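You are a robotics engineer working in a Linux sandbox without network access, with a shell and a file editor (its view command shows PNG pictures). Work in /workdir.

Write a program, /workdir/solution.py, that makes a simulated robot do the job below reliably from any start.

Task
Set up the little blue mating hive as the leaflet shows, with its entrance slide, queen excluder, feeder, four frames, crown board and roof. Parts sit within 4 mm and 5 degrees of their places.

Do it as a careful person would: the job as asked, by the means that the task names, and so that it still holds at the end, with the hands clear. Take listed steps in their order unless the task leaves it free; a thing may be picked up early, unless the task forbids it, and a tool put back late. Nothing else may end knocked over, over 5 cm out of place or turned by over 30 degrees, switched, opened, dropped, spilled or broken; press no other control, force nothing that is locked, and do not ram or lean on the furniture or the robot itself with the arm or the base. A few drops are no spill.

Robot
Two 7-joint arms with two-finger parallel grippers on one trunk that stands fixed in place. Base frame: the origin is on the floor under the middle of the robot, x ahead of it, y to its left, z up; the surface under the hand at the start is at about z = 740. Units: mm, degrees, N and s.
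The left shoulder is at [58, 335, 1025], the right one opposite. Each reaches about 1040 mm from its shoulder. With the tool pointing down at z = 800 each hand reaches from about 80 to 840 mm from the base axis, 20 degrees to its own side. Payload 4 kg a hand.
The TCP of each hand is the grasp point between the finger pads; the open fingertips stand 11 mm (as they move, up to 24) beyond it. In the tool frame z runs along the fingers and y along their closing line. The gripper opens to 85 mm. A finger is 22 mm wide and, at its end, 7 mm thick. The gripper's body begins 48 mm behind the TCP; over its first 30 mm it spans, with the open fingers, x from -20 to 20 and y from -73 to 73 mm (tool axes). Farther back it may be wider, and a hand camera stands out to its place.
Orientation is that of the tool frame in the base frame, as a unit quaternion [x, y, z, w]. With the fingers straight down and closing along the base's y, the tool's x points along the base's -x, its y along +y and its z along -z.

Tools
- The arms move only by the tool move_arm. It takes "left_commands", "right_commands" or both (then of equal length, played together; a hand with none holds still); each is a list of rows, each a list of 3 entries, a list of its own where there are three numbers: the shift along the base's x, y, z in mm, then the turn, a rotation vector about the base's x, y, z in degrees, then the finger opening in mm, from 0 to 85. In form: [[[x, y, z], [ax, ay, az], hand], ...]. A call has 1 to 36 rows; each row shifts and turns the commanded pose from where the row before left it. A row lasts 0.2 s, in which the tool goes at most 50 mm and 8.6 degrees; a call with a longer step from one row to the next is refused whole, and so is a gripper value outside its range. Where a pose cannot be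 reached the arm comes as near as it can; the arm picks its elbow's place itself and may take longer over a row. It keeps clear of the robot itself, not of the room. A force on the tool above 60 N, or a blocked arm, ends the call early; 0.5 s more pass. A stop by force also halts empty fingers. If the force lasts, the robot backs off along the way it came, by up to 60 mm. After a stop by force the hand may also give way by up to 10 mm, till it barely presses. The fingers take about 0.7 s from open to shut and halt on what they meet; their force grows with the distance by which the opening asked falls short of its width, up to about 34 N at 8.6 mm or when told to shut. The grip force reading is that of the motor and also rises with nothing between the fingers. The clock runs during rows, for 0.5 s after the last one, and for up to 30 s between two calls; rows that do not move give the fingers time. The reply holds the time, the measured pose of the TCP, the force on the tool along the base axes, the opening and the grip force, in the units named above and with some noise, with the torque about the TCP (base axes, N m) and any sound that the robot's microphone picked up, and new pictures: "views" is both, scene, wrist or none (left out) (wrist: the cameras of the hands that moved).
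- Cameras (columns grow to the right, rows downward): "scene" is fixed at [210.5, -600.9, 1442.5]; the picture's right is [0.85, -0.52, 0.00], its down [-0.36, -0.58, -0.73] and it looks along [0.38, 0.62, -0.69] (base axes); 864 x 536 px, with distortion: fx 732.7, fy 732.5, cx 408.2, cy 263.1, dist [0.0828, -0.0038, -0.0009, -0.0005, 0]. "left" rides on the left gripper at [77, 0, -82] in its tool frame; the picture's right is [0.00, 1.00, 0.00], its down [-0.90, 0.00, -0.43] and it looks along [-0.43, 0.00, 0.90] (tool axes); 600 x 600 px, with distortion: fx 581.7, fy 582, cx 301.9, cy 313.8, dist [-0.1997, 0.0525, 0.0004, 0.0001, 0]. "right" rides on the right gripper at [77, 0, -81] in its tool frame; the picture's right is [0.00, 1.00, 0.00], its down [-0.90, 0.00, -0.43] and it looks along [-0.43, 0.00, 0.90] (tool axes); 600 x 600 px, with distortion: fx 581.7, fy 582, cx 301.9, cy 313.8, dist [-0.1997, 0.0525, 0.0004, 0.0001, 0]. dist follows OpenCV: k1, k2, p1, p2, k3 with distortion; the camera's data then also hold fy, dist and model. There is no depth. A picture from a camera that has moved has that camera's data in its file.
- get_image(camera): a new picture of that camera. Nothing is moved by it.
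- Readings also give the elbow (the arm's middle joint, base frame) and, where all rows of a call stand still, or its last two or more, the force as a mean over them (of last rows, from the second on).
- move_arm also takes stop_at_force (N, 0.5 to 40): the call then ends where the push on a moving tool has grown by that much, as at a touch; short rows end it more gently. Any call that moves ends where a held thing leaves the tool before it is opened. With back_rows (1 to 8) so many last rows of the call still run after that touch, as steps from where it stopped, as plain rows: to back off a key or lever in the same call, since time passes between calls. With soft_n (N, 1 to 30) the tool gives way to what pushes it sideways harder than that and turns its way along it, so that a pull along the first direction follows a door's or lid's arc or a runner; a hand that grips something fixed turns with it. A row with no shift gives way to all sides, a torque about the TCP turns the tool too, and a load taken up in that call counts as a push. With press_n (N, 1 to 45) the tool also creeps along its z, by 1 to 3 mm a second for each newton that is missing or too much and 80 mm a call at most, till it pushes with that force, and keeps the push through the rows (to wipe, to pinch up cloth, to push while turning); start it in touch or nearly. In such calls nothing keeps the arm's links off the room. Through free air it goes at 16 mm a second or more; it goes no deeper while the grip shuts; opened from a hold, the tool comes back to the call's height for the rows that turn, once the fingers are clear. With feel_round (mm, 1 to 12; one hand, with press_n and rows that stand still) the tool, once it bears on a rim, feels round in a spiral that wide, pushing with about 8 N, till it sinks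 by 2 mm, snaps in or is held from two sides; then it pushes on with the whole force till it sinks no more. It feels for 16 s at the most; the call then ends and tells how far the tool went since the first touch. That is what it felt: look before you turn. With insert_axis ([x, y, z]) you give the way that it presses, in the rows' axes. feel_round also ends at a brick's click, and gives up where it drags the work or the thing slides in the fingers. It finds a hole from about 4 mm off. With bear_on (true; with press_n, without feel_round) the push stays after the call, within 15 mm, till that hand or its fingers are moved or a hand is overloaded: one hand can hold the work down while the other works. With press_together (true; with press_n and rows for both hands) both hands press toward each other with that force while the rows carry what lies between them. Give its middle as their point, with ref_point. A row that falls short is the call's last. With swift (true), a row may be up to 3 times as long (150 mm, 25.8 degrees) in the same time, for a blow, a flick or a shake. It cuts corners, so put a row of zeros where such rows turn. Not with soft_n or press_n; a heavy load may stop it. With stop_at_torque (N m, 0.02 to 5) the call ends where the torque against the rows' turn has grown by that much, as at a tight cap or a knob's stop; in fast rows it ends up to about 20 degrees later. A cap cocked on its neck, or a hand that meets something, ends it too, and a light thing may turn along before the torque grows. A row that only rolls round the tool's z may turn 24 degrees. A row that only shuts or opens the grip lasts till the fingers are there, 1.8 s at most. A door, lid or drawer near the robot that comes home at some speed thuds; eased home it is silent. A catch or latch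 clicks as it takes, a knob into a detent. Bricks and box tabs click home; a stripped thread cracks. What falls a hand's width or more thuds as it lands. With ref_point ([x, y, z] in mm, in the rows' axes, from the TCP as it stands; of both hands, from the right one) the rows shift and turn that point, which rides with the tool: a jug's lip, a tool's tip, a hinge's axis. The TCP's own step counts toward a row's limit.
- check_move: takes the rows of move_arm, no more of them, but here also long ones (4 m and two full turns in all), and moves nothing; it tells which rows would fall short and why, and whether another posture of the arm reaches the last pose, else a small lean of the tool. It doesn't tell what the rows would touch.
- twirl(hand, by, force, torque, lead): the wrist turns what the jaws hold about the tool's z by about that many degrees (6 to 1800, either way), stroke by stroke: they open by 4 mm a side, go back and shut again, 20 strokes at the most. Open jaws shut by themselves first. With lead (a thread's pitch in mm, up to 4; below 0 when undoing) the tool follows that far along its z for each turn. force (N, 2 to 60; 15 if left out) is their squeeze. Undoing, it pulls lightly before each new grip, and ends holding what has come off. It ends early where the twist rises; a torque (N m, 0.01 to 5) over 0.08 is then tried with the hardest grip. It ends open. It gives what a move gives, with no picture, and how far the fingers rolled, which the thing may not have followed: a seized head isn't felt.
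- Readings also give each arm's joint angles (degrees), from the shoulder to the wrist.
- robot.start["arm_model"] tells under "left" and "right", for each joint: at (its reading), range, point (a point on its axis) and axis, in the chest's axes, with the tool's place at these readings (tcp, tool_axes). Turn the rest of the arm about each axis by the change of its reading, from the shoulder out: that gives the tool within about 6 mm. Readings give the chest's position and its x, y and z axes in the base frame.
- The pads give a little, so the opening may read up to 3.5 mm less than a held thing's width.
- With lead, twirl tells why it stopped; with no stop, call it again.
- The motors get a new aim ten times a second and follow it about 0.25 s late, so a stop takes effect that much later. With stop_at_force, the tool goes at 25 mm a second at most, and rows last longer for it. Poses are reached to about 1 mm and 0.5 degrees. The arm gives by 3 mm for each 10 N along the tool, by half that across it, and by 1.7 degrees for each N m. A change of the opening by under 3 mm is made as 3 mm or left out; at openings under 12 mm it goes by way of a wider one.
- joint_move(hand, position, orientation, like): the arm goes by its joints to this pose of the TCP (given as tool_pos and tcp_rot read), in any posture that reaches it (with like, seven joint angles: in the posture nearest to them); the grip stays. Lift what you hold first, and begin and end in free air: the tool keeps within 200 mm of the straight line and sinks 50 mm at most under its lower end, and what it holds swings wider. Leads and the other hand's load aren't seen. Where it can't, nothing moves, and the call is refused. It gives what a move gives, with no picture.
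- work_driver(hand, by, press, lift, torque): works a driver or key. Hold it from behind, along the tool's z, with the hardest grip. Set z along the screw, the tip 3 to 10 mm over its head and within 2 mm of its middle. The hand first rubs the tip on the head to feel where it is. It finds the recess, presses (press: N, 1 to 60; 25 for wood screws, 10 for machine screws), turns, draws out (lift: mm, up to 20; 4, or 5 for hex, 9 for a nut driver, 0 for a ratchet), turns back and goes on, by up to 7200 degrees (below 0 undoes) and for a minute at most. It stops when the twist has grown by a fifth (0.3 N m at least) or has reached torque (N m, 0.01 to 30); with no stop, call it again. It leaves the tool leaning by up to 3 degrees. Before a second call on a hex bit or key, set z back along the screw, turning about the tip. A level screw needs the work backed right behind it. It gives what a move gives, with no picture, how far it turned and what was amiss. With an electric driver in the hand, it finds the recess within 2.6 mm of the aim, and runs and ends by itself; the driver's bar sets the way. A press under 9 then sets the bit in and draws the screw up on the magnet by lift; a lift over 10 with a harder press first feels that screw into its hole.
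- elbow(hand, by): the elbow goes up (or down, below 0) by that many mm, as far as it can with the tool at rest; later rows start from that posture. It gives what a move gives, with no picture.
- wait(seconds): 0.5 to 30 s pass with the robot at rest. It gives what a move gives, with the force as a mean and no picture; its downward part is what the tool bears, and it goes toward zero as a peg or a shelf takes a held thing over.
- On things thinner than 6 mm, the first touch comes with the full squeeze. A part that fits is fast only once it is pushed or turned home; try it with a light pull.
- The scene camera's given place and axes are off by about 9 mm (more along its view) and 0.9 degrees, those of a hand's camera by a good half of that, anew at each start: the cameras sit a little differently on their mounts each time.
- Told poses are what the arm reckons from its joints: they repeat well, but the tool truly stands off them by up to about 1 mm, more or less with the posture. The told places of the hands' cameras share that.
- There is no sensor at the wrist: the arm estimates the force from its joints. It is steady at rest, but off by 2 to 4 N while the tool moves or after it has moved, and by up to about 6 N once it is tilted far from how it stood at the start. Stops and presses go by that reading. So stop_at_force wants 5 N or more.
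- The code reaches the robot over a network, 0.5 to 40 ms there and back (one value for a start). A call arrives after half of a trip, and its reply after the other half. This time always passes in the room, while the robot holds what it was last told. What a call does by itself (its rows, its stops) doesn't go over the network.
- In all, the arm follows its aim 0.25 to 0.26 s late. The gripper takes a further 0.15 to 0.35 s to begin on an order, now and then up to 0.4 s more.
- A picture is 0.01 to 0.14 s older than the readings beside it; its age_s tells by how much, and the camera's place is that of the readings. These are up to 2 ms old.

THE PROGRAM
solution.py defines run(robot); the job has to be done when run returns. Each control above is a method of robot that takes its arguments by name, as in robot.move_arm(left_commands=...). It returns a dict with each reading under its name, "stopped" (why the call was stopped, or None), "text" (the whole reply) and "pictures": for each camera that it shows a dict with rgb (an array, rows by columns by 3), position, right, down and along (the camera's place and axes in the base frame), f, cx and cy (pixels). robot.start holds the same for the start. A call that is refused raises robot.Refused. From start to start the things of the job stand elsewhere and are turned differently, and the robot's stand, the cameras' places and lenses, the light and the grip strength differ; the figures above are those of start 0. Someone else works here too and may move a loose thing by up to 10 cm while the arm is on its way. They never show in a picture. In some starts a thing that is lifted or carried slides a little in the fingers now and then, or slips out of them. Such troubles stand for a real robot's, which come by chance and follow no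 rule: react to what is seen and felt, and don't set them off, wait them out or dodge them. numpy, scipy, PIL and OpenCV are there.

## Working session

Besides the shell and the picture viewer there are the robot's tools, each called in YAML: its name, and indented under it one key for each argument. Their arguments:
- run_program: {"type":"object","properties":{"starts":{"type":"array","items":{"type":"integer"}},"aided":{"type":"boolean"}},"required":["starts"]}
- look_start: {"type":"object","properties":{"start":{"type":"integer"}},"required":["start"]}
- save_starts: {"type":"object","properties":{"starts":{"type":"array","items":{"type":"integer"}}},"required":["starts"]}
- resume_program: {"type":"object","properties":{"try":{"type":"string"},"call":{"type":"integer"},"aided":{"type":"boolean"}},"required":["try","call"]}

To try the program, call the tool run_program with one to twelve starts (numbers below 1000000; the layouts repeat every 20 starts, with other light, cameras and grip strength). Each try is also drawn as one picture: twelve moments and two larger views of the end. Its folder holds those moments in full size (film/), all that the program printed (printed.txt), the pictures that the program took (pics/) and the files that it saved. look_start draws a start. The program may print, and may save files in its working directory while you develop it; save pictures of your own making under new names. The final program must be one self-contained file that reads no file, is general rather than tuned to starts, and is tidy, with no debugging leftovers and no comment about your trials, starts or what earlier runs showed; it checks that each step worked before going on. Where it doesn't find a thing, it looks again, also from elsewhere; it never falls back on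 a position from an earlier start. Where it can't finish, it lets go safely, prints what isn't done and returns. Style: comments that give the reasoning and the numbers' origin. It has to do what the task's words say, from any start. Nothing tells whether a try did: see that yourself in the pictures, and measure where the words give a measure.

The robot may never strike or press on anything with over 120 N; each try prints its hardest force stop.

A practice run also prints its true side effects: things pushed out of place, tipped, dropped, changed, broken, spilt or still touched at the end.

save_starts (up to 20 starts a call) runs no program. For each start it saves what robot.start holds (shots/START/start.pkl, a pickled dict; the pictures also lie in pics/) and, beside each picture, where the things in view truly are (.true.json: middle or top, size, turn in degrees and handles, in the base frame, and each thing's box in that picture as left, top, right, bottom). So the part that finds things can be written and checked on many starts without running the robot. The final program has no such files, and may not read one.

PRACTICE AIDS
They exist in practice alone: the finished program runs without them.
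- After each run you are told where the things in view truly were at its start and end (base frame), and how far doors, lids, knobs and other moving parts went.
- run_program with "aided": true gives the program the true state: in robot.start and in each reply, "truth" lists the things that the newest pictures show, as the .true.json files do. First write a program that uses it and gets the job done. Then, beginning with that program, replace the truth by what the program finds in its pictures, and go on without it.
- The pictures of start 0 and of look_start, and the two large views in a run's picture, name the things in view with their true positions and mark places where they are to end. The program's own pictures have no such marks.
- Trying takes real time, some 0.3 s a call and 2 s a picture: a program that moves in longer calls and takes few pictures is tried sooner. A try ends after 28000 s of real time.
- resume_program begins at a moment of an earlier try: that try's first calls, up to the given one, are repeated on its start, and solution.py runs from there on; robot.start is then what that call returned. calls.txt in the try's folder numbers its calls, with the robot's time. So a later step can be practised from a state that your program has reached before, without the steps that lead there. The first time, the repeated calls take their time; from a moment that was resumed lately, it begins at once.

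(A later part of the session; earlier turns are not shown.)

```bash
cd /workdir && sed -n 292,322p src/f_job.py; cat src/d_arm.py
```

```text
        spreads = (np.r_[2 + size * (1 - closing), 2 + 1.5 * size * closing] for size in (2, 10, 30))
        if not any(self.follow(part, views, spread) for spread in spreads):
            raise Trouble(f'the {part.name} was not seen in the hand')
        part.in_hand = inv(arm.pose) @ part.pose

    def hand_over(self, giver, part):
        taker, held = giver.other, part.grip._replace(tool=inv(part.in_hand))
        plan = self.meeting(giver, part, held, self.seating_grips(taker, part))
        if not plan:
            raise Trouble(f'the {part.name} cannot be passed to the other hand')
        pose, grip = plan
        self.go(giver, pose @ inv(part.in_hand))
        taker.jaw = grip.opening
        self.go(taker, backed(part.pose @ grip.tool, STAND_OFF))
        self.see_in_hand(giver, part, [taker.view(), giver.view()])
        self.shut_on(taker, part, grip)
        self.let_go(giver, held.opening)
        self.check_hold(taker)
        return taker

    # ------------------------------------------------------------ setting a part in

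    def watch(self, arm, part, seat):
        """Let the other hand look along the hive at the place where this one works."""
        hive, other = self.hive.pose, arm.other
        poses = [seat, *part.lining_up(hive, seat)]
        avoid = [(hand_shape(50), pose @ inv(part.in_hand)) for pose in poses]
        avoid += [(part.shape, pose) for pose in poses]
        point = apply(hive, (part.seat[0, 3] / 2, part.seat[1, 3], RIM + 20))
        self.take_viewpoint(other, point, 320, other.sign * 110, 50, avoid)



# ---------------------------------------------------------------- the arms

CAMERA_PLACE = np.array([77.0, 0.0, -82.0])     # in the tool frame, from the data sheet
CAMERA_ALONG = unit([-0.43, 0.0, 0.90])
TOUCH = 8.0     # N; a push counts as a touch only well above the force estimate's 2 to 4 N error
FELL_SHORT = 'it fell short'


class Arm:
    """One arm: what it can reach, its moves and its camera."""

    def __init__(self, robot, side):
        self.robot, self.side = robot, side
        self.sign = 1 if side == 'left' else -1
        model = robot.start['arm_model'][side]
        points = np.array(model['point']) + robot.start['chest position']
        self.shoulder = np.r_[points[0, :2], points[1, 2]]
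        self.upper, self.fore = norm(points[3] - points[1]), norm(points[5] - points[3])
        self.hand_length = norm(np.subtract(model['tcp'], model['point'][5]))
        self.limits = np.array(model['range'])
        self.mount_error, self.whites = np.eye(4), []
        self.other = self.load = None   # the other arm; the Thing in this hand
        self.note(robot.start)
        self.jaw = 85.0     # the opening asked for

    def note(self, reply):
        side = self.side
        self.pose = make_pose(Rotation.from_quat(reply[side + '_tcp_rot']).as_matrix(),
                              reply[side + '_tool_pos'])
        self.opening, self.joints = reply[side + '_opening'], reply[side + '_joint angles']
        self.force = np.array(reply[side + '_force'])
        if self.load:
            self.load.pose = self.pose @ self.load.in_hand

    @property
    def shape(self):
        return hand_shape(round(self.opening))

    def wrist_of(self, pose):
        return pose[:3, 3] - self.hand_length * pose[:3, 2]

    def forearm(self, wrist):
        """The first four joint angles that put the wrist at a point with the elbow up, and the
        way that the forearm then stands."""
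        reach = wrist - self.shoulder
        bend = np.arccos(np.clip((reach @ reach - self.upper ** 2 - self.fore ** 2)
                                 / (2 * self.upper * self.fore), -1, 1))
        pitch = (np.arctan2(norm(reach[:2]), reach[2])
                 - np.arctan2(self.fore * np.sin(bend), self.upper + self.fore * np.cos(bend)))
        swing, pitch, bend = np.degrees([np.arctan2(reach[1], reach[0]), pitch, bend])
        return [-self.sign * swing, pitch, 0, bend], turn(Z, swing) @ turn(Y, pitch + bend)

    def posture(self, pose):
        """Joint angles that reach the pose with the elbow up, and the degrees they have to spare."""
        joints, forearm = self.forearm(self.wrist_of(pose))
        wrist = inv(forearm) @ pose @ turn(Z, 180)
        joints = np.r_[joints, np.degrees([self.sign * np.arctan2(wrist[1, 2], wrist[0, 2]),
                                           np.arccos(np.clip(wrist[2, 2], -1, 1)),
                                           self.sign * np.arctan2(wrist[2, 1], -wrist[2, 0])])]
        # A nearly straight elbow or wrist counts as a limit too: the arm loses a freedom there.
        spare = min(*(joints - self.limits[:, 0]), *(self.limits[:, 1] - joints),
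                    joints[3] - 18, joints[5] - 12)
        return joints, spare

    def spare(self, *poses):
        return min(self.posture(pose)[1] for pose in poses)

    def route(self, start, goal):
        """Poses from start to goal: the wrist goes straight and its three joints turn evenly,
        so that none of them comes nearer to its limit than at the two ends."""
        ends = np.array([np.r_[self.wrist_of(pose), self.posture(pose)[0][4:]] for pose in (start, goal)])
        change = ends[1] - ends[0]
        count = int(2 + max(norm(change[:3]) / 35, norm(change[3:]) / 6))
        return [shift(wrist) @ self.forearm(np.array(wrist))[1] @ turn(Z, self.sign * swing) @ turn(Y, bend)
                @ turn(Z, self.sign * roll + 180) @ shift(0, 0, self.hand_length)
                for *wrist, swing, bend, roll in np.linspace(*ends, count)[1:]]

    def move(self, *poses, step=40.0, swing=8.0, **options):
        """Go in straight lines through the poses. Returns why it stopped early, or None."""
        rows = []
        for last, pose in zip((self.pose, *poses), poses):
            way, roll = pose[:3, 3] - last[:3, 3], rotation_vector(pose @ inv(last))
            count = int(max(1, np.ceil(norm(way) / step), np.ceil(norm(roll) / swing)))
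            rows += [[(way / count).tolist(), (roll / count).tolist(), float(self.jaw)]] * count
        for i in range(0, len(rows), 36):
            reply = self.robot.move_arm(**{self.side + '_commands': rows[i:i + 36]}, **options)
            self.note(reply)
            if reply['stopped']:
                return reply['stopped']
        distance, angle = gap(self.pose, poses[-1])
        return FELL_SHORT if distance > 5 or angle > 3 else None

    def settle(self, pose):
        """Go exactly to a pose near by; the joints' friction leaves a single move 1 mm off."""
        for _ in range(3):
            distance, angle = gap(self.pose, pose)
            if distance > 0.5 or angle > 0.25:
                stopped = self.move(pose, step=10, swing=3)
                if stopped:
                    raise Trouble(f'the {self.side} arm was stopped: {stopped}')

    def feel_to(self, goal, step=4.0):
        """Go slowly along a straight line until a touch. Returns why it stopped early, or None.

        The line is cut into stretches, and each makes up for the error of the one before.
        """
        start, length = self.pose, gap(self.pose, goal)[0]
        for part in [d / length for d in (4, length - 18) if 3 < d < length - 3] + [1]:
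            stopped = self.move(between(start, goal, part), step=step, swing=2, stop_at_force=TOUCH)
            if stopped:
                return stopped
        return None

    def grip(self, opening):
        self.jaw = opening
        self.move(self.pose)

    def holds(self, width):
        """The pads give by up to 3.5 mm; empty fingers read under 1 mm."""
        return self.opening > max(1, width - 4)

    def outline(self):
        """The corners of the hand and of its load, in the tool frame."""
        corners = self.shape.corners
        if self.load:
            corners = np.r_[corners, apply(self.load.in_hand, self.load.shape.corners)]
        return corners

    def over(self, pose, level):
        """The pose, raised so that hand and load are above a level."""
        return lifted(pose, max(0, level - apply(pose, self.outline())[:, 2].min()))

    def way_to(self, goal, level):
        """Poses that lead up, and across above a level to over the goal."""
        start = self.over(self.pose, level)
        return [start] + [self.over(pose, level) for pose in self.route(start, self.over(goal, level))]

    def swing_to(self, pose):
        """Go by the joints into the elbow-up posture, in free air. False if there is no way."""
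        like = np.clip(self.posture(pose)[0], self.limits[:, 0], self.limits[:, 1])
        try:
            self.note(self.robot.joint_move(
                hand=self.side, position=pose[:3, 3].tolist(), like=like.tolist(),
                orientation=Rotation.from_matrix(pose[:3, :3]).as_quat().tolist()))
        except self.robot.Refused:
            return False
        return True

    def travel(self, goal, level):
        """Go up, across above a level, and down to a pose."""
        step = 28 if self.load else 45
        usual = np.abs(self.posture(self.pose)[0] - self.joints).max() < 50
        stopped = self.move(*self.way_to(goal, level), step=step) if usual else FELL_SHORT
        if stopped == FELL_SHORT:
            # A joint move may sink by 50 mm on its way.
            self.move(self.over(self.pose, level + 60), step=step)
            if not self.swing_to(self.over(goal, level + 60)):
                self.swing_to(self.over(self.rest_pose(), level + 60))
            stopped = self.move(*self.way_to(goal, level), step=step)
        if not stopped and gap(self.pose, goal)[0] > 3:
            stopped = self.move(goal, step=20)
        if stopped:
            raise Trouble(f'the {self.side} arm was stopped: {stopped}')

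    def view(self):
        return View(self.robot.get_image(camera=self.side)['pictures'][self.side], self)

    def heading(self, point):
        """The direction in which a point lies from the shoulder, in degrees."""
        return np.degrees(np.arctan2(point[1] - self.shoulder[1], point[0] - self.shoulder[0]))

    def looking_at(self, point, distance, side, tilt, lean):
        """A tool pose whose camera looks at a point.

        The camera stands off toward the heading side, tilt degrees from the vertical; with the
        fingers straight down that is 25. The whole hand then leans outward by lean, for reach.
        """
        outward = turn(Z, self.heading(point))[:3, 0]
        pose = (turn(np.cross(outward, Z), lean)
                @ tool_pose((0, 0, 0), -Z, turn(Z, side)[:3, 0]) @ turn(Y, 25 - tilt))
        return shift(point - apply(pose, CAMERA_PLACE + distance * CAMERA_ALONG)) @ pose

    def rest_pose(self):
        return tool_pose((400, self.sign * 470, 1050), -Z, X)
```

```bash
cd /workdir && cat src/c_view.py
```

```text
# ---------------------------------------------------------------- pictures

# Hue ranges (degrees) and least saturation of the paints, after white balance.
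PAINTS = {'red': (-20, 10, 0.45), 'wood': (10, 58, 0.17), 'yellow': (42, 66, 0.42),
          'green': (85, 165, 0.2), 'blue': (192, 240, 0.42)}
WAYS = 8    # edge directions are told apart in this many steps


def sample(image, pixels):
    grid = pixels.astype(np.float32)
    return cv2.remap(image, grid[..., 0], grid[..., 1], cv2.INTER_LINEAR)


class View:
    """A picture from a hand's camera, with the poses of both hands at that moment."""

    def __init__(self, picture, arm):
        self.arm = arm
        self.hands = [(arm.shape.fingers, arm.pose), (arm.other.shape.boxes, arm.other.pose)]
        axes = np.column_stack([picture['right'], picture['down'], picture['along']])
        self.told = make_pose(Rotation.from_matrix(axes).as_matrix(), picture['position'])
        self.correction = np.eye(4)     # set where the view is tied to the hive
        self.focal = np.array([picture['f'], picture.get('fy', picture['f'])])
        self.centre = np.array([picture['cx'], picture['cy']])
        self.dist = np.array(picture.get('dist', np.zeros(5)), float)
        self.size = np.array(picture['rgb'].shape[1::-1])
        self.rgb = cv2.GaussianBlur(picture['rgb'].astype(np.float32) / 255, (0, 0), 0.8)
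        lab = cv2.cvtColor(self.rgb, cv2.COLOR_RGB2Lab)
        self.gx, self.gy = cv2.Sobel(lab, -1, 1, 0) / 8, cv2.Sobel(lab, -1, 0, 1) / 8
        self.paints = self.find_paints()
        self.maps = {}

    @property
    def camera(self):
        return self.correction @ self.told @ self.arm.mount_error

    def find_paints(self):
        """A mask for each paint. Table and boards are grey, which gives the white balance."""
        small, white = self.rgb[::4, ::4], np.ones(3, np.float32)
        for limit in (0.4, 0.2, 0.12):
            hsv = cv2.cvtColor(small * (white.mean() / white), cv2.COLOR_RGB2HSV)
            grey = (hsv[..., 1] < limit) & (hsv[..., 2] > 0.2) & (small.max(-1) < 0.95)
            white = np.median(small[grey], axis=0) if grey.any() else white
        if grey.mean() > 0.25 or not self.arm.whites:
            self.arm.whites.append(white / white.mean())
        white = np.median(self.arm.whites, axis=0)
        hue, saturation, value = cv2.split(
            cv2.cvtColor(self.rgb / white, cv2.COLOR_RGB2HSV))
        masks = {name: ((hue - low) % 360 <= high - low) & (saturation > least) & (value > 0.1)
                 for name, (low, high, least) in PAINTS.items()}
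        masks['grey'] = (saturation < 0.4) & (value > 0.1)
        masks['any'] = value >= 0
        return masks

    def pixels(self, points):
        """Where points given in the camera's frame appear."""
        k1, k2, p1, p2, k3 = self.dist.tolist()
        depth = np.maximum(points[..., 2], 1)
        x, y = points[..., 0] / depth, points[..., 1] / depth
        r = np.minimum(x * x + y * y, 1.0)
        radial = 1 + r * (k1 + r * (k2 + r * k3))
        return np.stack([x * radial + 2 * p1 * x * y + p2 * (r + 2 * x * x),
                         y * radial + 2 * p2 * x * y + p1 * (r + 2 * y * y)],
                        -1) * self.focal + self.centre

    def project(self, points):
        return self.pixels(apply(inv(self.camera), points))

    def on_level(self, pixels, height):
        """The points at this height that the pixels show."""
        plain = (np.asarray(pixels, float).reshape(-1, 1, 2) - self.centre) / self.focal
        flat_ = cv2.undistortPoints(plain, np.eye(3), self.dist)[:, 0]
        camera = self.camera
        rays = np.c_[flat_, np.ones(len(flat_))] @ camera[:3, :3].T
        return camera[:3, 3] + rays * ((height - camera[2, 3]) / np.minimum(rays[:, 2:], -1e-3))

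    def shows(self, pixels, border=6):
        return ((pixels > border) & (pixels < self.size - border)).all(-1)

    def blocked(self, points, blockers):
        """Which points are hidden by the hands or by the (shape, pose) blockers."""
        out = np.zeros(points.shape[:-1], bool)
        eye = self.camera[:3, 3]
        for boxes, pose in self.hands + [(shape.boxes, pose) for shape, pose in blockers]:
            back = inv(pose)
            start, ends = apply(back, eye), apply(back, points)
            bounds = np.c_[boxes[:, :, 0].min(0), boxes[:, :, 1].max(0)]
            behind = hidden(start, ends, [bounds], skin=-0.7) & ~out
            if behind.any():
                out[behind] = hidden(start, ends[behind], boxes, skin=-0.7)
        return out

    def covered(self, things, paint):
        """A mask of where the (shape, pose) things have this paint."""
        mask = np.zeros(self.size[::-1], np.uint8)
        for shape, pose in things:
            for box in shape.boxes[shape.box_colours == paint]:
                corners = self.project(apply(pose, wire([box], np.inf))).astype(np.int32)
                cv2.fillConvexPoly(mask, cv2.convexHull(corners), 1)
        return cv2.dilate(mask, np.ones((7, 7))) > 0

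    def evidence(self, blur):
        """Maps from -1 to 1: nearness of an edge for each direction, then each paint."""
        if blur not in self.maps:
            xx, yy, xy = (cv2.GaussianBlur((a * b).sum(-1), (0, 0), 1.0) for a, b in
                          ((self.gx, self.gx), (self.gy, self.gy), (self.gx, self.gy)))
            angle = 0.5 * np.arctan2(2 * xy, xx - yy)
            strength = 100 * np.sqrt(np.hypot(xx - yy, 2 * xy))
            lines = cv2.Canny((strength * np.cos(angle)).astype(np.int16),
                              (strength * np.sin(angle)).astype(np.int16), 70, 150, L2gradient=True)
            maps = []
            for way in range(WAYS):
                alike = (lines > 0) & (np.abs(np.sin(angle - way * np.pi / WAYS)) < 0.33)
                distance = cv2.distanceTransform((~alike).astype(np.uint8), cv2.DIST_L2, 3)
                maps.append(np.exp(-0.5 * np.minimum(distance / blur, 6) ** 2))
            maps += [cv2.GaussianBlur(mask.astype(np.float32), (0, 0), blur / 2)
                     for mask in self.paints.values()]
            maps = 2 * np.array(maps + [maps[0] * 0 + 0.5], np.float16) - 1
            maps[:, [0, -1], :] = maps[:, :, [0, -1]] = 0   # outside the picture nothing is known
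            self.maps[blur] = maps
        return self.maps[blur]

    def find_edges(self, pixels, normals, reach):
        """Offset along each normal to the likeliest colour edge, and that edge's strength."""
        steps = np.arange(-reach - 1, reach + 1.1, 0.5)
        line = pixels[:, None] + steps[:, None] * normals[:, None]
        across = (normals[:, ::-1] * (1, -1))[:, None]
        slope = sum(sample(self.gx, line + k * across) * normals[:, 0, None, None]
                    + sample(self.gy, line + k * across) * normals[:, 1, None, None]
                    for k in (-2, 0, 2)) / 3
        slope = cv2.GaussianBlur(norm(slope, axis=2), (5, 1), 1.0)
        left, mid, right = slope[:, :-2], slope[:, 1:-1], slope[:, 2:]
        worth = (((mid >= left) & (mid > right)) * np.sqrt(np.minimum(mid, 8))
                 * np.exp(-1.5 * (steps[1:-1] / reach) ** 2))
        best = np.arange(len(pixels)), worth.argmax(1)
        left, mid, right = left[best], mid[best], right[best]
        offset = steps[1:-1][best[1]] + 0.25 * (left - right) / np.minimum(left - 2 * mid + right, -1e-6)
        return offset, mid * (worth[best] > 0)


# ---------------------------------------------------------------- fitting a shape to pictures

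# How far (mm, degrees) a pose may stray from its first guess, along and about its own axes.
STANDING = (20, 20, 1.0, 0.3, 0.3, 10)
FREE = (10, 10, 10, 10, 10, 10)
ARM_ERROR = 0.8     # the data sheet says that a tool stands up to about 1 mm off its told place


def match_edges(view, shape, pose, blockers, reach):
    """The shape's visible edge points, each with the nearest edge in the picture."""
    points = apply(pose, shape.edge_points)
    pixels = view.project(points)
    ways = view.project(points + shape.edge_ways @ pose[:3, :3].T) - pixels
    length = norm(ways, axis=1)
    seen = (view.shows(pixels) & (length > 0.25) & ~view.blocked(points, blockers)
            & ~hidden(apply(inv(pose), view.camera[:3, 3]), shape.edge_points, shape.boxes))
    if not seen.any():
        return np.zeros((0, 3)), np.zeros((0, 2)), np.zeros((0, 2)), np.zeros(0), np.zeros(0)
    normals = (ways[seen] / length[seen, None])[:, ::-1] * (1, -1)
    offset, strength = view.find_edges(pixels[seen], normals, reach)
    weight = np.minimum(strength / 3, 1) * (strength > 0.6)
    return shape.edge_points[seen], pixels[seen] + offset[:, None] * normals, normals, weight, offset


def solve(misfit, x, stray, scale):
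    """One robust Gauss-Newton step that also keeps x within about stray of zero."""
    now = misfit(x)
    slope = np.column_stack([(misfit(x + 0.01 * e) - now) / 0.01 for e in np.eye(len(x))])
    # Neighbouring edge points share their errors, so about ten count as one.
    prior = 3.0 / np.square(stray)
    step = np.zeros(len(x))
    for _ in range(5):
        weighted = slope.T / (1 + ((now + slope @ step) / scale) ** 2)
        step = -np.linalg.solve(weighted @ slope + np.diag(prior), weighted @ now + prior * x)
    return x + step


def edge_misfit(view, camera, pose, match):
    points, found, normals, weight, _ = match
    return weight * ((view.pixels(apply(inv(camera) @ pose, points)) - found) * normals).sum(1)


def refine(shape, views, pose, stray=STANDING, blockers=(), reaches=(6, 4, 3, 2)):
    """The pose near the given one at which the shape's edges fit the pictures best, and its support.

    Where there are several views, each may see the shape shifted by the arm's own error.
    """
    middle, x = shift(shape.middle), np.zeros(6 + 3 * len(views))
    stray = np.r_[stray, np.full(3 * len(views), ARM_ERROR if len(views) > 1 else 0.001)]

    def posed(p):
        mean = pose @ middle @ nudge(p[:6]) @ inv(middle)
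        return [mean] + [shift(slip) @ mean for slip in p[6:].reshape(-1, 3)]

    for reach in reaches:
        matches = [match_edges(view, shape, seen, blockers, reach) for view, seen in zip(views, posed(x)[1:])]
        x = solve(lambda p: np.concatenate([
            edge_misfit(view, view.camera, seen, match)
            for view, seen, match in zip(views, posed(p)[1:], matches)]), x, stray, reach / 4)
        x[6:] = np.clip(x[6:], -2.5 * ARM_ERROR, 2.5 * ARM_ERROR)
    return posed(x)[0], support(shape, views, posed(x)[1:], blockers)


def support(shape, views, poses, blockers=()):
    """How well each view bears its pose out: shares of edge points and of paint that agree."""
    edges, paint, painted = [], [], shape.skin[shape.colours == shape.paint]
    for view, pose in zip(views, poses):
        *_, weight, offset = match_edges(view, shape, pose, blockers, 4)
        edges += list((weight > 0) & (np.abs(offset) < 1.7))
        points = apply(pose, painted)
        pixels = view.project(points)
        seen = (view.shows(pixels) & ~view.blocked(points, blockers)
                & ~hidden(apply(inv(pose), view.camera[:3, 3]), painted, shape.boxes, 0.1))
        u, v = np.rint(pixels[seen]).astype(int).T
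        paint += list(view.paints[shape.paint][v, u])
    # With the added counts a shape nearly out of sight fails, and hidden paint counts neither way.
    return sum(edges) / (len(edges) + 8), (sum(paint) + 1) / (len(paint) + 2)


def merit(found):
    _, (edges, paint) = found
    return edges + 0.3 * paint


# ---------------------------------------------------------------- searching for a shape

def likeness(shape, views, rotations, places, blur, blockers=(), count=60):
    """Score each of n rotations at each of its k places (n, k, 3) by edges and paint."""
    pick = np.random.default_rng(0).permutation
    edge, skin = pick(len(shape.edge_points))[:2 * count], pick(len(shape.skin))[:2 * count]
    local = np.r_[shape.edge_points[edge], shape.skin[skin]]
    is_edge = np.arange(len(local)) < len(edge)
    turned = local @ rotations.transpose(0, 2, 1)
    ways = shape.edge_ways[edge] @ rotations.transpose(0, 2, 1)
    middle = places.mean(1)
    total = np.zeros(places.shape[:2])
    for view in views:
        maps, back = view.evidence(blur), inv(view.camera)
        names = list(view.paints) + ['']
        # What is hidden and how edges run hardly changes over the places of one rotation.
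        eye = np.einsum('nij,ni->nj', rotations, view.camera[:3, 3] - middle)
        points = turned + middle[:, None]
        seen = ~hidden(eye[:, None], local, shape.boxes, 0.1) & ~view.blocked(points, blockers)
        run = view.project(points[:, is_edge] + ways) - view.project(points[:, is_edge])
        channel = np.zeros(seen.shape, int)
        channel[:, is_edge] = np.rint(np.arctan2(run[..., 0], -run[..., 1]) * WAYS / np.pi) % WAYS
        channel[:, ~is_edge] = [WAYS + names.index(colour) for colour in shape.colours[skin]]
        weight = seen * np.where(is_edge, 1 / len(edge), 1 / len(skin))
        offsets = (turned @ back[:3, :3].T).astype(np.float32)
        origins = apply(back, places).astype(np.float32)
        batch = max(1, 200000 // (places.shape[1] * len(local)))
        for i in range(0, len(rotations), batch):
            part = slice(i, i + batch)
            pixels = view.pixels(origins[part, :, None] + offsets[part, None])
            u, v = np.moveaxis(np.clip(pixels + 0.5, 0, view.size - 1).astype(int), -1, 0)
            total[part] += (maps[channel[part, None], v, u] * weight[part, None]).sum(-1)
    return total / len(views)


def distinct(shape, poses, count):
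    """The first poses that differ from each other."""
    kept = []
    for pose in poses:
        if len(kept) < count and all(
                norm(apply(pose, shape.middle) - apply(other, shape.middle)) > 12
                or gap(pose, other)[1] > 20 for other in kept):
            kept.append(pose)
    return kept


def climb(shape, views, poses, spread, blockers=()):
    """Improve rough poses by random steps that shrink, along and about their own axes."""
    random = np.random.default_rng(0)
    poses, tries = np.array(poses), 40
    for size, blur in ((1, 6), (1, 6), (0.7, 6), (0.6, 3), (0.4, 3), (0.3, 3), (0.2, 3)):
        steps = random.normal(size=(len(poses), tries, 6)) * spread * size
        steps[:, 0] = 0
        middles = ((shape.middle + steps[..., :3]) @ poses[:, :3, :3].transpose(0, 2, 1)
                   + poses[:, None, :3, 3])
        rotations = Rotation.from_rotvec(steps[..., 3:].reshape(-1, 3), degrees=True).as_matrix()
        rotations = np.repeat(poses[:, :3, :3], tries, axis=0) @ rotations
        places = middles.reshape(-1, 3) - rotations @ shape.middle
        score = likeness(shape, views, rotations, places[:, None], blur, blockers).reshape(-1, tries)
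        best = np.arange(len(poses)) * tries + score.argmax(1)
        poses[:, :3, :3], poses[:, :3, 3] = rotations[best], places[best]
    return list(poses[np.argsort(-score.max(1))])


def trials_on_level(shape, views, rests, yaws, centre, radius, paint):
    """Trials for a shape that lies in one of the rests: its mark near all pixels of a paint.

    A trial is a set of rotations, a point of the shape, and the spots at which to try that point.
    """
    for rest in rests:
        height = apply(rest, shape.mark)[2]
        cells = [np.zeros((0, 2))]
        for view in views:
            mask = cv2.dilate(view.paints[paint].astype(np.uint8), np.ones((shape.halo,) * 2))
            pixels = np.argwhere(mask[::3, ::3])[:, ::-1] * 3
            if len(pixels):
                cells.append(np.rint(view.on_level(pixels, height)[:, :2] / 5) * 5)
        cells = np.unique(np.concatenate(cells), axis=0)
        cells = cells[norm(cells - centre[:2], axis=1) < radius + norm(shape.mark - shape.middle)]
        turns = np.array([(turn(Z, yaw) @ rest)[:3, :3] for yaw in yaws])
        yield turns, shape.mark, np.c_[cells, np.full(len(cells), height)]


def trials_in_space(shape, views, centre, radius, blockers):
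    """Trials for a shape that lies in any way and at any height.

    The middle of its paint is tried where the lines of sight to that paint meet. Spots whose
    paint no known thing accounts for come first.
    """
    span, heights = np.arange(-radius, radius, 7), np.arange(TABLE + 2, TABLE + 190, 7)
    spots = np.stack(np.meshgrid(centre[0] + span, centre[1] + span, heights), -1).reshape(-1, 3)
    seen_by, worth = np.zeros(len(spots)), np.zeros(len(spots))
    for view in views:
        paint = view.paints[shape.paint].astype(np.float32)
        known = view.covered(blockers, shape.paint)
        pixels = view.project(spots)
        u, v = np.clip(pixels, 0, view.size - 1).astype(int).T
        seen = view.shows(pixels) & ~view.blocked(spots, blockers)
        keep = ~seen | (cv2.dilate(paint, np.ones((9, 9)))[v, u] > 0)
        worth += seen * cv2.blur(paint * np.where(known, 0.3, 1), (35, 35))[v, u]
        spots, seen_by, worth = spots[keep], (seen_by + seen)[keep], worth[keep]
    best = np.argsort(-worth)
    turns = np.array([(turn(Z, yaw) @ shape.resting(down, 0))[:3, :3]
                      for down in all_round(80) for yaw in range(0, 360, 18)])
    yield turns, shape.skin[shape.colours == shape.paint].mean(0), spots[best[seen_by[best] > 1][:500]]


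def search(shape, views, trials, stray, blockers=()):
    """The poses that the best of the trials lead to, each with its support."""
    rough = []
    for turns, point, spots in trials:
        tiles = np.floor((spots - spots.min(0, initial=1e9)) / 60)
        for tile in np.unique(tiles, axis=0):
            places = spots[(tiles == tile).all(1)] - (turns @ point)[:, None]
            score = likeness(shape, views, turns, places, 6, blockers, count=30)
            for i in np.argsort(-score.max(1))[:6 + len(turns) // 100]:
                rough.append((score[i].max(), make_pose(turns[i], places[i, score[i].argmax()])))
    rough = distinct(shape, [pose for _, pose in sorted(rough, key=lambda r: -r[0])], 24)
    if rough:
        spread = (3, 3, 0, 0, 0, 3) if stray is STANDING else (3, 3, 3, 6, 6, 6)
        rough = climb(shape, views, rough, spread, blockers)
    return [refine(shape, views, pose, stray, blockers) for pose in distinct(shape, rough, 8)]


def track(shape, views, pose, spread, blockers=()):
    """Find a shape again that is within spread (along and about its own axes) of a pose.

    Returns the pose and its support. Parallel edges are easily mixed up, so the search is
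    repeated unless nearly all edges agree.
    """
    random, spread = np.random.default_rng(0), np.array(spread, float)
    found = [refine(shape, views, pose, spread, blockers)]
    for blur, enough in ((6, 0.91), (12, 0.85), (6, 0.8)):
        if max(found, key=merit)[1][0] > enough:
            break
        turns = np.array([(pose @ nudge(np.r_[0, 0, 0, spread[3:] * random.uniform(-1, 1, 3)]))[:3, :3]
                          for _ in range(24)])
        middles = apply(pose, shape.middle + spread[:3] * random.uniform(-1, 1, (24, 150, 3)))
        places = middles - (turns @ shape.middle)[:, None]
        score = likeness(shape, views, turns, places, blur, blockers)
        rough = [make_pose(turns[i], places[i, score[i].argmax()]) for i in np.argsort(-score.max(1))[:6]]
        found += [refine(shape, views, guess, spread, blockers)
                  for guess in climb(shape, views, rough, np.minimum(spread / 3, 3), blockers)[:3]]
    return max(found, key=merit)


def calibrate(arm, views, hive):
    """Fit the camera's true place on the hand together with the hive's pose.

    The views are rolled against each other, so the two cannot be traded for one another.
    """
    alone = [track(HIVE, [view], hive, (18, 18, 10, 1, 1, 3))[0] for view in views]
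    matches = [match_edges(view, HIVE, pose, (), 2) for view, pose in zip(views, alone)]
    hive = flat(*hive[:2, 3], TABLE, yaw_of(hive))
    # Unknown are the camera's error (sized as in the data sheet), the hive's, and the arm's per view.
    stray = np.r_[4, 4, 6, 0.4, 0.4, 0.4, 20, 20, 0.3, 0.03, 0.03, 10, ([ARM_ERROR] * 3 + [0.1] * 3) * len(views)]
    x = np.zeros(len(stray))
    for scale in (8, 2, 1, 0.5):
        x = solve(lambda p: np.concatenate([
            edge_misfit(view, view.told @ nudge(p[:6]), hive @ nudge(p[6:12]) @ nudge(slip), match)
            for view, match, slip in zip(views, matches, p[12:].reshape(-1, 6))]), x, stray, scale)
    arm.mount_error = nudge(x[:6])
    return hive @ nudge(x[6:12])
```

```bash
cd /workdir && cat src/a_base.py src/b_shapes.py
```

```text
"""Set up the blue mating hive: slide, excluder, feeder, four frames, crown board, roof.

Units are mm, degrees and N. A pose is a 4 x 4 matrix, in the base frame unless said otherwise.
"""
import collections
import functools
import itertools

import cv2
import numpy as np
from numpy.linalg import inv, norm
from scipy.spatial import ConvexHull
from scipy.spatial.transform import Rotation

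TABLE = 740.0           # height of the table top, from the robot's data sheet
BOARD = TABLE + 8.0     # the two boards that carry the parts are 8 mm thick
X, Y, Z = np.eye(3)


class Trouble(Exception):
    """A step did not work; the caller may look again and retry."""


class GiveUp(Exception):
    """The job cannot be finished."""


# ---------------------------------------------------------------- geometry

def unit(v):
    return np.asarray(v, float) / norm(v)


def make_pose(rotation=np.eye(3), place=(0, 0, 0)):
    pose = np.eye(4)
    pose[:3, :3], pose[:3, 3] = rotation, place
    return pose


def shift(*step):
    return make_pose(place=np.ravel(step))


def turn(axis, angle):
    return make_pose(Rotation.from_rotvec(unit(axis) * angle, degrees=True).as_matrix())


def flat(x, y, z, yaw):
    return shift(x, y, z) @ turn(Z, yaw)


def nudge(six):
    """The pose change given by a shift and a rotation vector."""
    return make_pose(cv2.Rodrigues(np.radians(np.asarray(six[3:], float)))[0], six[:3])


def lifted(pose, height):
    return shift(0, 0, height) @ pose


def backed(tool, distance):
    """The tool drawn back along its fingers."""
    return tool @ shift(0, 0, -distance)


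def rotation_vector(pose):
    return Rotation.from_matrix(pose[:3, :3]).as_rotvec(degrees=True)


def apply(pose, points):
    return np.asarray(points, float) @ pose[:3, :3].T + pose[:3, 3]


def gap(a, b):
    """Distance and angle between two poses."""
    return norm(a[:3, 3] - b[:3, 3]), norm(rotation_vector(inv(a) @ b))


def between(a, b, part):
    """The pose that lies this part of the way from a to b."""
    step = nudge(np.r_[0, 0, 0, part * rotation_vector(inv(a) @ b)])
    return make_pose((a @ step)[:3, :3], a[:3, 3] + part * (b[:3, 3] - a[:3, 3]))


def yaw_of(pose):
    return np.degrees(np.arctan2(pose[1, 0], pose[0, 0]))


def lean_of(pose):
    return np.degrees(np.arccos(np.clip(pose[2, 2], -1, 1)))


def wrap(angle):
    return (angle + 180) % 360 - 180


def tool_pose(place, along, camera_side):
    """The tool at a place, with its fingers pointing along and its camera toward camera_side."""
    z = unit(along)
    y = unit(np.cross(z, camera_side))
    return make_pose(np.column_stack([np.cross(y, z), y, z]), place)


def all_round(count):
    """So many directions, spread evenly over the sphere."""
    z = np.linspace(-1, 1, 2 * count + 1)[1::2]
    angle = np.pi * (3 - 5 ** 0.5) * np.arange(count)
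    return np.c_[np.sqrt(1 - z * z) * np.cos(angle), np.sqrt(1 - z * z) * np.sin(angle), z]


def box_distance(points, boxes):
    """Signed distance of each point from the nearest box; boxes is (n, 3 axes, low and high)."""
    x, y, z = (np.maximum(boxes[:, i, :1] - points[:, i], points[:, i] - boxes[:, i, 1:]) for i in range(3))
    outside = np.sqrt(np.maximum(x, 0) ** 2 + np.maximum(y, 0) ** 2 + np.maximum(z, 0) ** 2)
    return (outside + np.minimum(np.maximum(np.maximum(x, y), z), 0)).min(0)


def hidden(eye, points, boxes, skin=0.4):
    """Which points are hidden from the eye. The boxes shrink by skin, so their own edges show."""
    ray = np.moveaxis(points - eye, -1, 0)
    ray = np.ascontiguousarray(1 / np.where(np.abs(ray) < 1e-6, 1e-6, ray))
    blocked = np.zeros(ray.shape[1:], bool)
    for box in boxes:
        enter, leave = 0, 1
        for (low, high), start, slope in zip(box, np.moveaxis(eye, -1, 0), ray):
            a, b = (low + skin - start) * slope, (high - skin - start) * slope
            enter, leave = np.maximum(enter, np.minimum(a, b)), np.minimum(leave, np.maximum(a, b))
        blocked |= enter < leave
    return blocked


# ---------------------------------------------------------------- the things

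def wire(boxes, spacing):
    """Points along the twelve edges of each box."""
    points = []
    for box, axis in itertools.product(boxes, range(3)):
        spans = list(box)
        spans[axis] = np.linspace(*box[axis], 2 + int(np.ptp(box[axis]) / spacing))
        points += itertools.product(*spans)
    return np.unique(points, axis=0)


class Shape:
    """A rigid thing: boxes (x0, x1, y0, y1, z0, z1, colour) and the edges that show well.

    The origin is under the middle of the thing as it stands in the hive. A search for it starts
    from the mark, a point that shows within halo pixels of the given paint from most sides.
    All sizes were measured by fitting these models to calibrated pictures.
    """

    def __init__(self, name, boxes, edges, mark, paint, halo=3, spacing=8.0):
        self.name, self.mark, self.paint, self.halo = name, np.array(mark, float), paint, halo
        self.boxes = np.array([box[:6] for box in boxes], float).reshape(-1, 3, 2)
        self.box_colours = np.array([box[6] for box in boxes])
        self.corners, self.wire = wire(self.boxes, np.inf), wire(self.boxes, spacing / 2)
        self.middle = (self.corners.min(0) + self.corners.max(0)) / 2
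        points, ways = [], []
        for a, b in np.array(edges, float):
            count = max(2, int(norm(b - a) / 3))
            points += list(np.linspace(a, b, count + 2)[1:-1])
            ways += [unit(b - a)] * count
        self.edge_points, self.edge_ways = np.array(points), np.array(ways)
        skin, colours = [], []
        for box, colour in zip(self.boxes, self.box_colours):
            cells = [np.linspace(lo, hi, 2 * int(np.ceil((hi - lo) / spacing)) + 1)[1::2]
                     for lo, hi in box]
            for axis, side in itertools.product(range(3), range(2)):
                face = list(itertools.product(*cells[:axis], [box[axis, side]], *cells[axis + 1:]))
                outside = np.array(face) + np.eye(3)[axis] * (side - 0.5)
                face = np.array(face)[box_distance(outside, self.boxes) > 0]
                skin += list(face)
                colours += [colour] * len(face)
        self.skin, self.colours = np.array(skin), np.array(colours)

    def resting(self, down, level):
        """A pose on a level surface in which this direction of the shape points down."""
        pose = inv(tool_pose((0, 0, 0), -np.asarray(down), (1, 0.01, 0.02)))
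        return shift(0, 0, level - apply(pose, self.corners)[:, 2].min()) @ pose

    def stable_sides(self):
        """The outward directions of the sides on which the shape can lie."""
        hull, centre, sides = ConvexHull(self.corners), self.skin.mean(0), []
        for *down, depth in hull.equations:
            foot = centre - (np.dot(down, centre) + depth) * np.array(down)
            if (hull.equations @ np.r_[foot, 1]).max() < 1e-3 and all(
                    np.dot(down, other) < 0.99 for other in sides):
                sides.append(np.array(down))
        return sides


def ring(a, b, z, corner=0.0):
    """The sides of the level rectangle +-a by +-b, without its rounded corners."""
    return ([((corner - a, s * b, z), (a - corner, s * b, z)) for s in (-1, 1)]
            + [((s * a, corner - b, z), (s * a, b - corner, z)) for s in (-1, 1)])


def posts(a, b, low, high):
    return [((s * a, t * b, low), (s * a, t * b, high)) for s in (-1, 1) for t in (-1, 1)]


def chain(*points):
    return list(zip(points, points[1:]))


def circle(x, radius, z, sides):
    angles = np.linspace(0, 2 * np.pi, sides + 1)
    return chain(*[(x + radius * np.cos(a), radius * np.sin(a), z) for a in angles])


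def moved(edges, step):
    return list(np.array(edges, float) + step)


# Hive: x runs toward the feeder's end. The entrance, with its landing board and the two rails
# for the slide, is in the wall at -y.
RIM = 112.0
HIVE_OUTSIDE = [
    (-108, 108, -56, -55, 0, RIM - 1, 'blue'), (-108, 108, 55, 56, 0, RIM - 1, 'blue'),
    (-108, -107, -56, 56, 0, RIM - 1, 'blue'), (107, 108, -56, 56, 0, RIM - 1, 'blue'),
    (-80, -10, -78, -56, 0, 12, 'yellow'),
    (-70.9, -60, -62.3, -56, 12, 52.7, ''), (-30.3, -19.4, -62.3, -56, 12, 52.7, '')]
HIVE_OUTLINE = (ring(108, 56, RIM) + posts(108, 56, 10, RIM)
                + chain((-80, -56, 12), (-80, -78, 12), (-10, -78, 12), (-10, -56, 12))
                + [((x, -62.3, 18), (x, -62.3, 50)) for x in (-70.9, -60, -30.3, -19.4)]
                + [((x, -62.3, 52.7), (x + 6, -62.3, 52.7)) for x in (-66, -30.3)])
HIVE = Shape('hive', HIVE_OUTSIDE + [
    (-108, 108, -55.9, -44, 0, RIM, 'wood'), (-108, 108, 44, 55.9, 0, RIM, 'wood'),
    (-107.9, -96, -55, 55, 0, RIM, 'wood'), (96, 107.9, -55, 55, 0, RIM, 'wood'),
    (-96, 96, -44, 44, 0, 12, 'wood')],
    HIVE_OUTLINE + [((x, -44, RIM), (x, 44, RIM)) for x in (-96, 96)]
    + [((48, y, RIM), (96, y, RIM)) for y in (-44, 44)]
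    + [((x, y, 20), (x, y, 105)) for x in (34.3, 46.3) for y in (-39, 39)],
    (0, 0, 60), 'wood', spacing=16)

CROWN_EDGES = (ring(108, 56, 6) + circle(0, 11, 22, 12)
               + circle(-101, 3.8, 6, 6) + circle(101, 3.8, 6, 6))
CROWN = Shape('crown board', [(-108, 108, -56, 56, 0, 6, 'wood'), (-10, 10, -10, 10, 6, 23, 'wood')],
              CROWN_EDGES + ring(108, 56, 0), (0, 0, 6), 'wood', spacing=16)
COVERED_HIVE = Shape('hive', HIVE_OUTSIDE + [
    (-107, 107, -55, 55, 0, RIM, ''), (-108, 108, -56, 56, RIM, RIM + 6, 'wood'),
    (-10, 10, -10, 10, RIM + 6, RIM + 23, 'wood')],
    HIVE_OUTLINE + moved(CROWN_EDGES, (0, 0, RIM)), (0, 0, RIM + 6), 'wood', spacing=16)

# Slide: a thin plate with clipped lower corners; the red tab points to -y.
SLIDE = Shape('entrance slide', [
    (-20, 20, -1.1, 1.1, 0, 70, 'grey'), (-7.8, 7.8, -20.7, -1.1, 55.4, 69.3, 'red')],
    [edge for y in (-1.1, 1.1) for edge in
     chain((-20, y, 3), (-20, y, 70), (20, y, 70), (20, y, 3)) + [((-17, y, 0), (17, y, 0))]]
    + moved(ring(7.8, 9.8, 55.4, 2) + ring(7.8, 9.8, 69.3, 2), (0, -10.9, 0))
    + [((x, -20.7, 57), (x, -20.7, 68)) for x in (-7.8, 7.8)],
    (0, -11, 62.5), 'red', halo=25, spacing=6)

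EXCLUDER = Shape('queen excluder', [(-1.5, 1.5, -43, 43, 0, 97, 'yellow')],
                 ring(1.5, 43, 97) + ring(1.5, 43, 0) + posts(1.5, 43, 0, 97),
                 (0, 0, 93), 'yellow', halo=7)

# Feeder: a slightly tapered tub with a 10 mm bar across its mouth.
FEEDER = Shape('feeder', [
    (-22.8, -21, -38, 38, 50, 96, 'green'), (21, 22.8, -38, 38, 50, 96, 'green'),
    (-19, 19, -42, -40, 50, 96, 'green'), (-19, 19, 40, 42, 50, 96, 'green'),
    (-21, 21, -5, 5, 66, 95.5, 'green'), (-20.8, 20.8, -40.1, 40.1, 0, 50, 'green')],
    ring(23.1, 42.3, 96, 5) + ring(20.7, 39.7, 96, 5) + ring(20.8, 40.1, 1, 5)
    + [((-19, y, 95.5), (19, y, 95.5)) for y in (-5, 5)], (0, 0, 93), 'green', halo=7)

FRAME = Shape('frame', [
    (-8, 8, -50, 50, 80, 89, 'wood'), (-6, 6, -38, -31, 0, 80, 'wood'),
    (-6, 6, 31, 38, 0, 80, 'wood'), (-6, 6, -31, 31, 0, 6, 'wood'),
    (-1, 1, -31, 31, 6, 80, 'wood')],
    ring(8, 50, 89, 1) + ring(8, 50, 80, 1) + posts(6, 38, 2, 78) + ring(6, 38, 0, 1),
    (0, 0, 85), 'wood')

ROOF = Shape('roof', [
    (-121.5, 121.5, -69.5, 69.5, 43, 46, 'grey'), (-118, 118, -66, 66, 0, 43, 'blue'),
    (-40, 40, -10, 10, 46, 66, 'wood')],
    ring(121.3, 69.4, 46.2) + ring(118, 66, 0) + posts(118, 66, 1, 42) + ring(39.5, 9.7, 66, 2),
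    (0, 0, 60), 'wood', spacing=16)

# The boards lie with their x along the row of frames. The fittings board carries the slide's
# stand and the racks of the four frames and the excluder.
RACKS = [shift(x, 65, 8) for x in (-105, -55, -5, 45, 105)]
PARTS_BOARD = Shape('parts board', [(-140, 140, -145, 145, 0, 8, 'any')],
                    ring(140, 145, 8), (0, 0, 8), 'any', spacing=40)
FITTINGS_BOARD = Shape('fittings board', [
    (-140, 140, -145, 145, 0, 8, 'any'), (45, 95, -83, -67, 8, 36, '')]
    + [(rack[0, 3] - 12, rack[0, 3] + 12, 38, 92, 8, 28, '') for rack in RACKS],
    ring(140, 145, 8) + moved(ring(24.7, 7.8, 36), (70, -75, 0)), (0, 0, 8), 'any', spacing=20)


# ---------------------------------------------------------------- the hand and its grips

def fingertip(opening):
    """How far the fingertips stand beyond the TCP; they swing forward as they shut."""
    return float(np.interp(opening, (0, 15, 30, 45, 60, 72, 85),
                           (23.5, 23.8, 23.2, 21.5, 18.7, 15.5, 11)))


class Hand:
    """The hand's shape in its tool frame: body, camera and wrist, pads and finger links."""

    def __init__(self, opening):
        half, tip = opening / 2, fingertip(opening)
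        body = np.reshape([(-20, 20, -45, 45, -80, -48), (-40, 40, -45, 45, -150, -80),
                           (40, 100, -25, 25, -125, -68), (-48, 100, -48, 48, -230, -150),
                           (-48, 48, -48, 48, -350, -230)], (-1, 3, 2))
        # The outer link runs from behind the pad to a knuckle that stands out even when shut.
        knuckle = np.interp(opening, (0, 85), (-58, -80))
        link = np.linspace((half + 31, tip - 45), (63 + opening / 8, knuckle), 4)
        pieces = [(11, half, half + 7, tip - 38, tip), (11, half + 7, half + 12.5, tip - 36, tip - 7),
                  (14, half + 1, half + 18, tip - 48, tip - 35), (20, half * 0.6, half + 12, -80, tip - 43),
                  (14, half, link[-1, 0], knuckle - 16, knuckle)]
        pieces += [(14, half, max(a[0], b[0]), b[1], a[1]) for a, b in zip(link, link[1:])]
        self.fingers = np.array([((-x, x), sorted((side * near, side * far)), (low, high))
                                 for side in (-1, 1) for x, near, far, low, high in pieces])
        self.boxes = np.r_[body, self.fingers]
        self.corners = wire(self.boxes, np.inf)
        self.wire = np.r_[wire(body, 25), wire(self.fingers, 6)]


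hand_shape = functools.lru_cache()(Hand)


def clearance(shape, pose, others):
    """The least distance of a shape from the (shape, pose) others; below 0 where they overlap."""
    least = np.inf
    for other, other_pose in others:
        for a, b, a_in_b in ((shape, other, inv(other_pose) @ pose),
                             (other, shape, inv(pose) @ other_pose)):
            points = apply(a_in_b, a.wire)
            near = ((points > b.corners.min(0) - 50) & (points < b.corners.max(0) + 50)).all(1)
            if near.any():
                least = min(least, box_distance(points[near], b.boxes).min())
    return least


# The tool's pose in the thing's frame, the width that it pinches, the opening with which it
# comes near, and a cost that ranks the grips.
Grip = collections.namedtuple('Grip', 'tool width opening cost')


def pinches(spot, closing, toward, width, opening, depths, swing, cost=0.0):
    """Grips whose fingertips go one of the depths past a spot.

    The fingers point toward it, or up to swing degrees off that about their closing line; the
    camera may be on either side. Straight and deep is best.
    """
    grips = []
    for angle, depth, side in itertools.product(range(-swing, swing + 1, 10), depths, (-1, 1)):
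        along = turn(closing, angle)[:3, :3] @ unit(toward)
        tool = tool_pose(spot + along * (depth - fingertip(width)), along, side * np.cross(closing, along))
        grips.append(Grip(tool, width, opening, cost + abs(angle) / 2 + 2 * (max(depths) - depth)))
    return grips


def joined(lists):
    return list(itertools.chain(*lists))


# First the grip that each part is made for, then grips for a part that lies in some other way.
GRIPS = {
    HIVE: joined(pinches((0, y, RIM), Y, -Z, 12, 40, (30,), 20) for y in (-50, 50)),
    SLIDE: pinches((0, -16, 60), X, (0, 0.57, -0.82), 16, 32, (7, 12), 20)
    + pinches((0, -11, 62), X, (0, 0.97, -0.26), 16, 32, (0, 3, 6), 20, 15)
    + joined(pinches((0, 0, z), X, -Y, 40, 50, (3, 6, 9, 12, 15), 60, abs(z - 32) / 2)
             for z in (14, 22, 32, 44, 54, 64))
    + joined(pinches((0, 0, z), (1, skew, 0), (skew, -1, 0), 40, 48, (7, 10), 40, 15 + z / 4)
             for z in (36, 46, 58) for skew in (-0.17, 0.17))
    + joined(pinches((20 * s, 0, z), Y, -s * X, 2.2, 20, (13, 20), 40, abs(z - 24) / 2)
             for s in (-1, 1) for z in (12, 24, 36)),
    EXCLUDER: pinches((0, 0, 97), X, -Z, 3, 26, (12, 30), 30)
    + joined(pinches(EXCLUDER.middle - reach * way, X, way, 3, 20, (10, 18), 40, 30)
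             for way, reach in ((Y, 43), (-Y, 43), (Z, 48.5)))
    + joined(pinches((1.5 * s, 0, z), Y, -s * X, 86, 85, (0.3,), 0, 70 + abs(z - 48))
             for s in (-1, 1) for z in (48, 33, 63, 18, 78)),
    FEEDER: pinches((0, 0, 95.5), Y, -Z, 10, 32, (12, 19, 26), 50)
    + joined(pinches(FEEDER.middle - reach * way, X, way, 44, 66, (28,), 20, 30)
             for way, reach in ((Y, 42), (-Y, 42), (Z, 48)))
    + joined(pinches((21 * s, 0, z), Y, -s * X, 81, 85, (20,), 20, 60 - z) for s in (-1, 1) for z in (18, 28)),
    FRAME: pinches((0, 0, 89), X, -Z, 16, 38, (6.5, 12), 30) + pinches((0, 0, 89), X, -Z, 16, 23, (5.5,), 0, 20)
    + joined(pinches((0, 0, z), Y, way, 76, 85, (2, 5), 30, 30) for way in (X, -X) for z in (20, 42))
    + joined(pinches(FRAME.middle - reach * way, X, way, 12, 32, (12,), 30, 30)
             for way, reach in ((Y, 38), (-Y, 38), (Z, 44.5))),
    CROWN: pinches((0, 0, 23), X, -Z, 22, 50, (11, 15), 20)
    + pinches((0, 0, 23), Y, -Z, 22, 50, (11, 15), 20, 15)
    + joined(pinches((0, 56 * s, 3), Z, -s * Y, 6, 26, (20,), 30, 30) for s in (-1, 1)),
    ROOF: pinches((0, 0, 66), Y, -Z, 20, 50, (13, 18), 20)}
```

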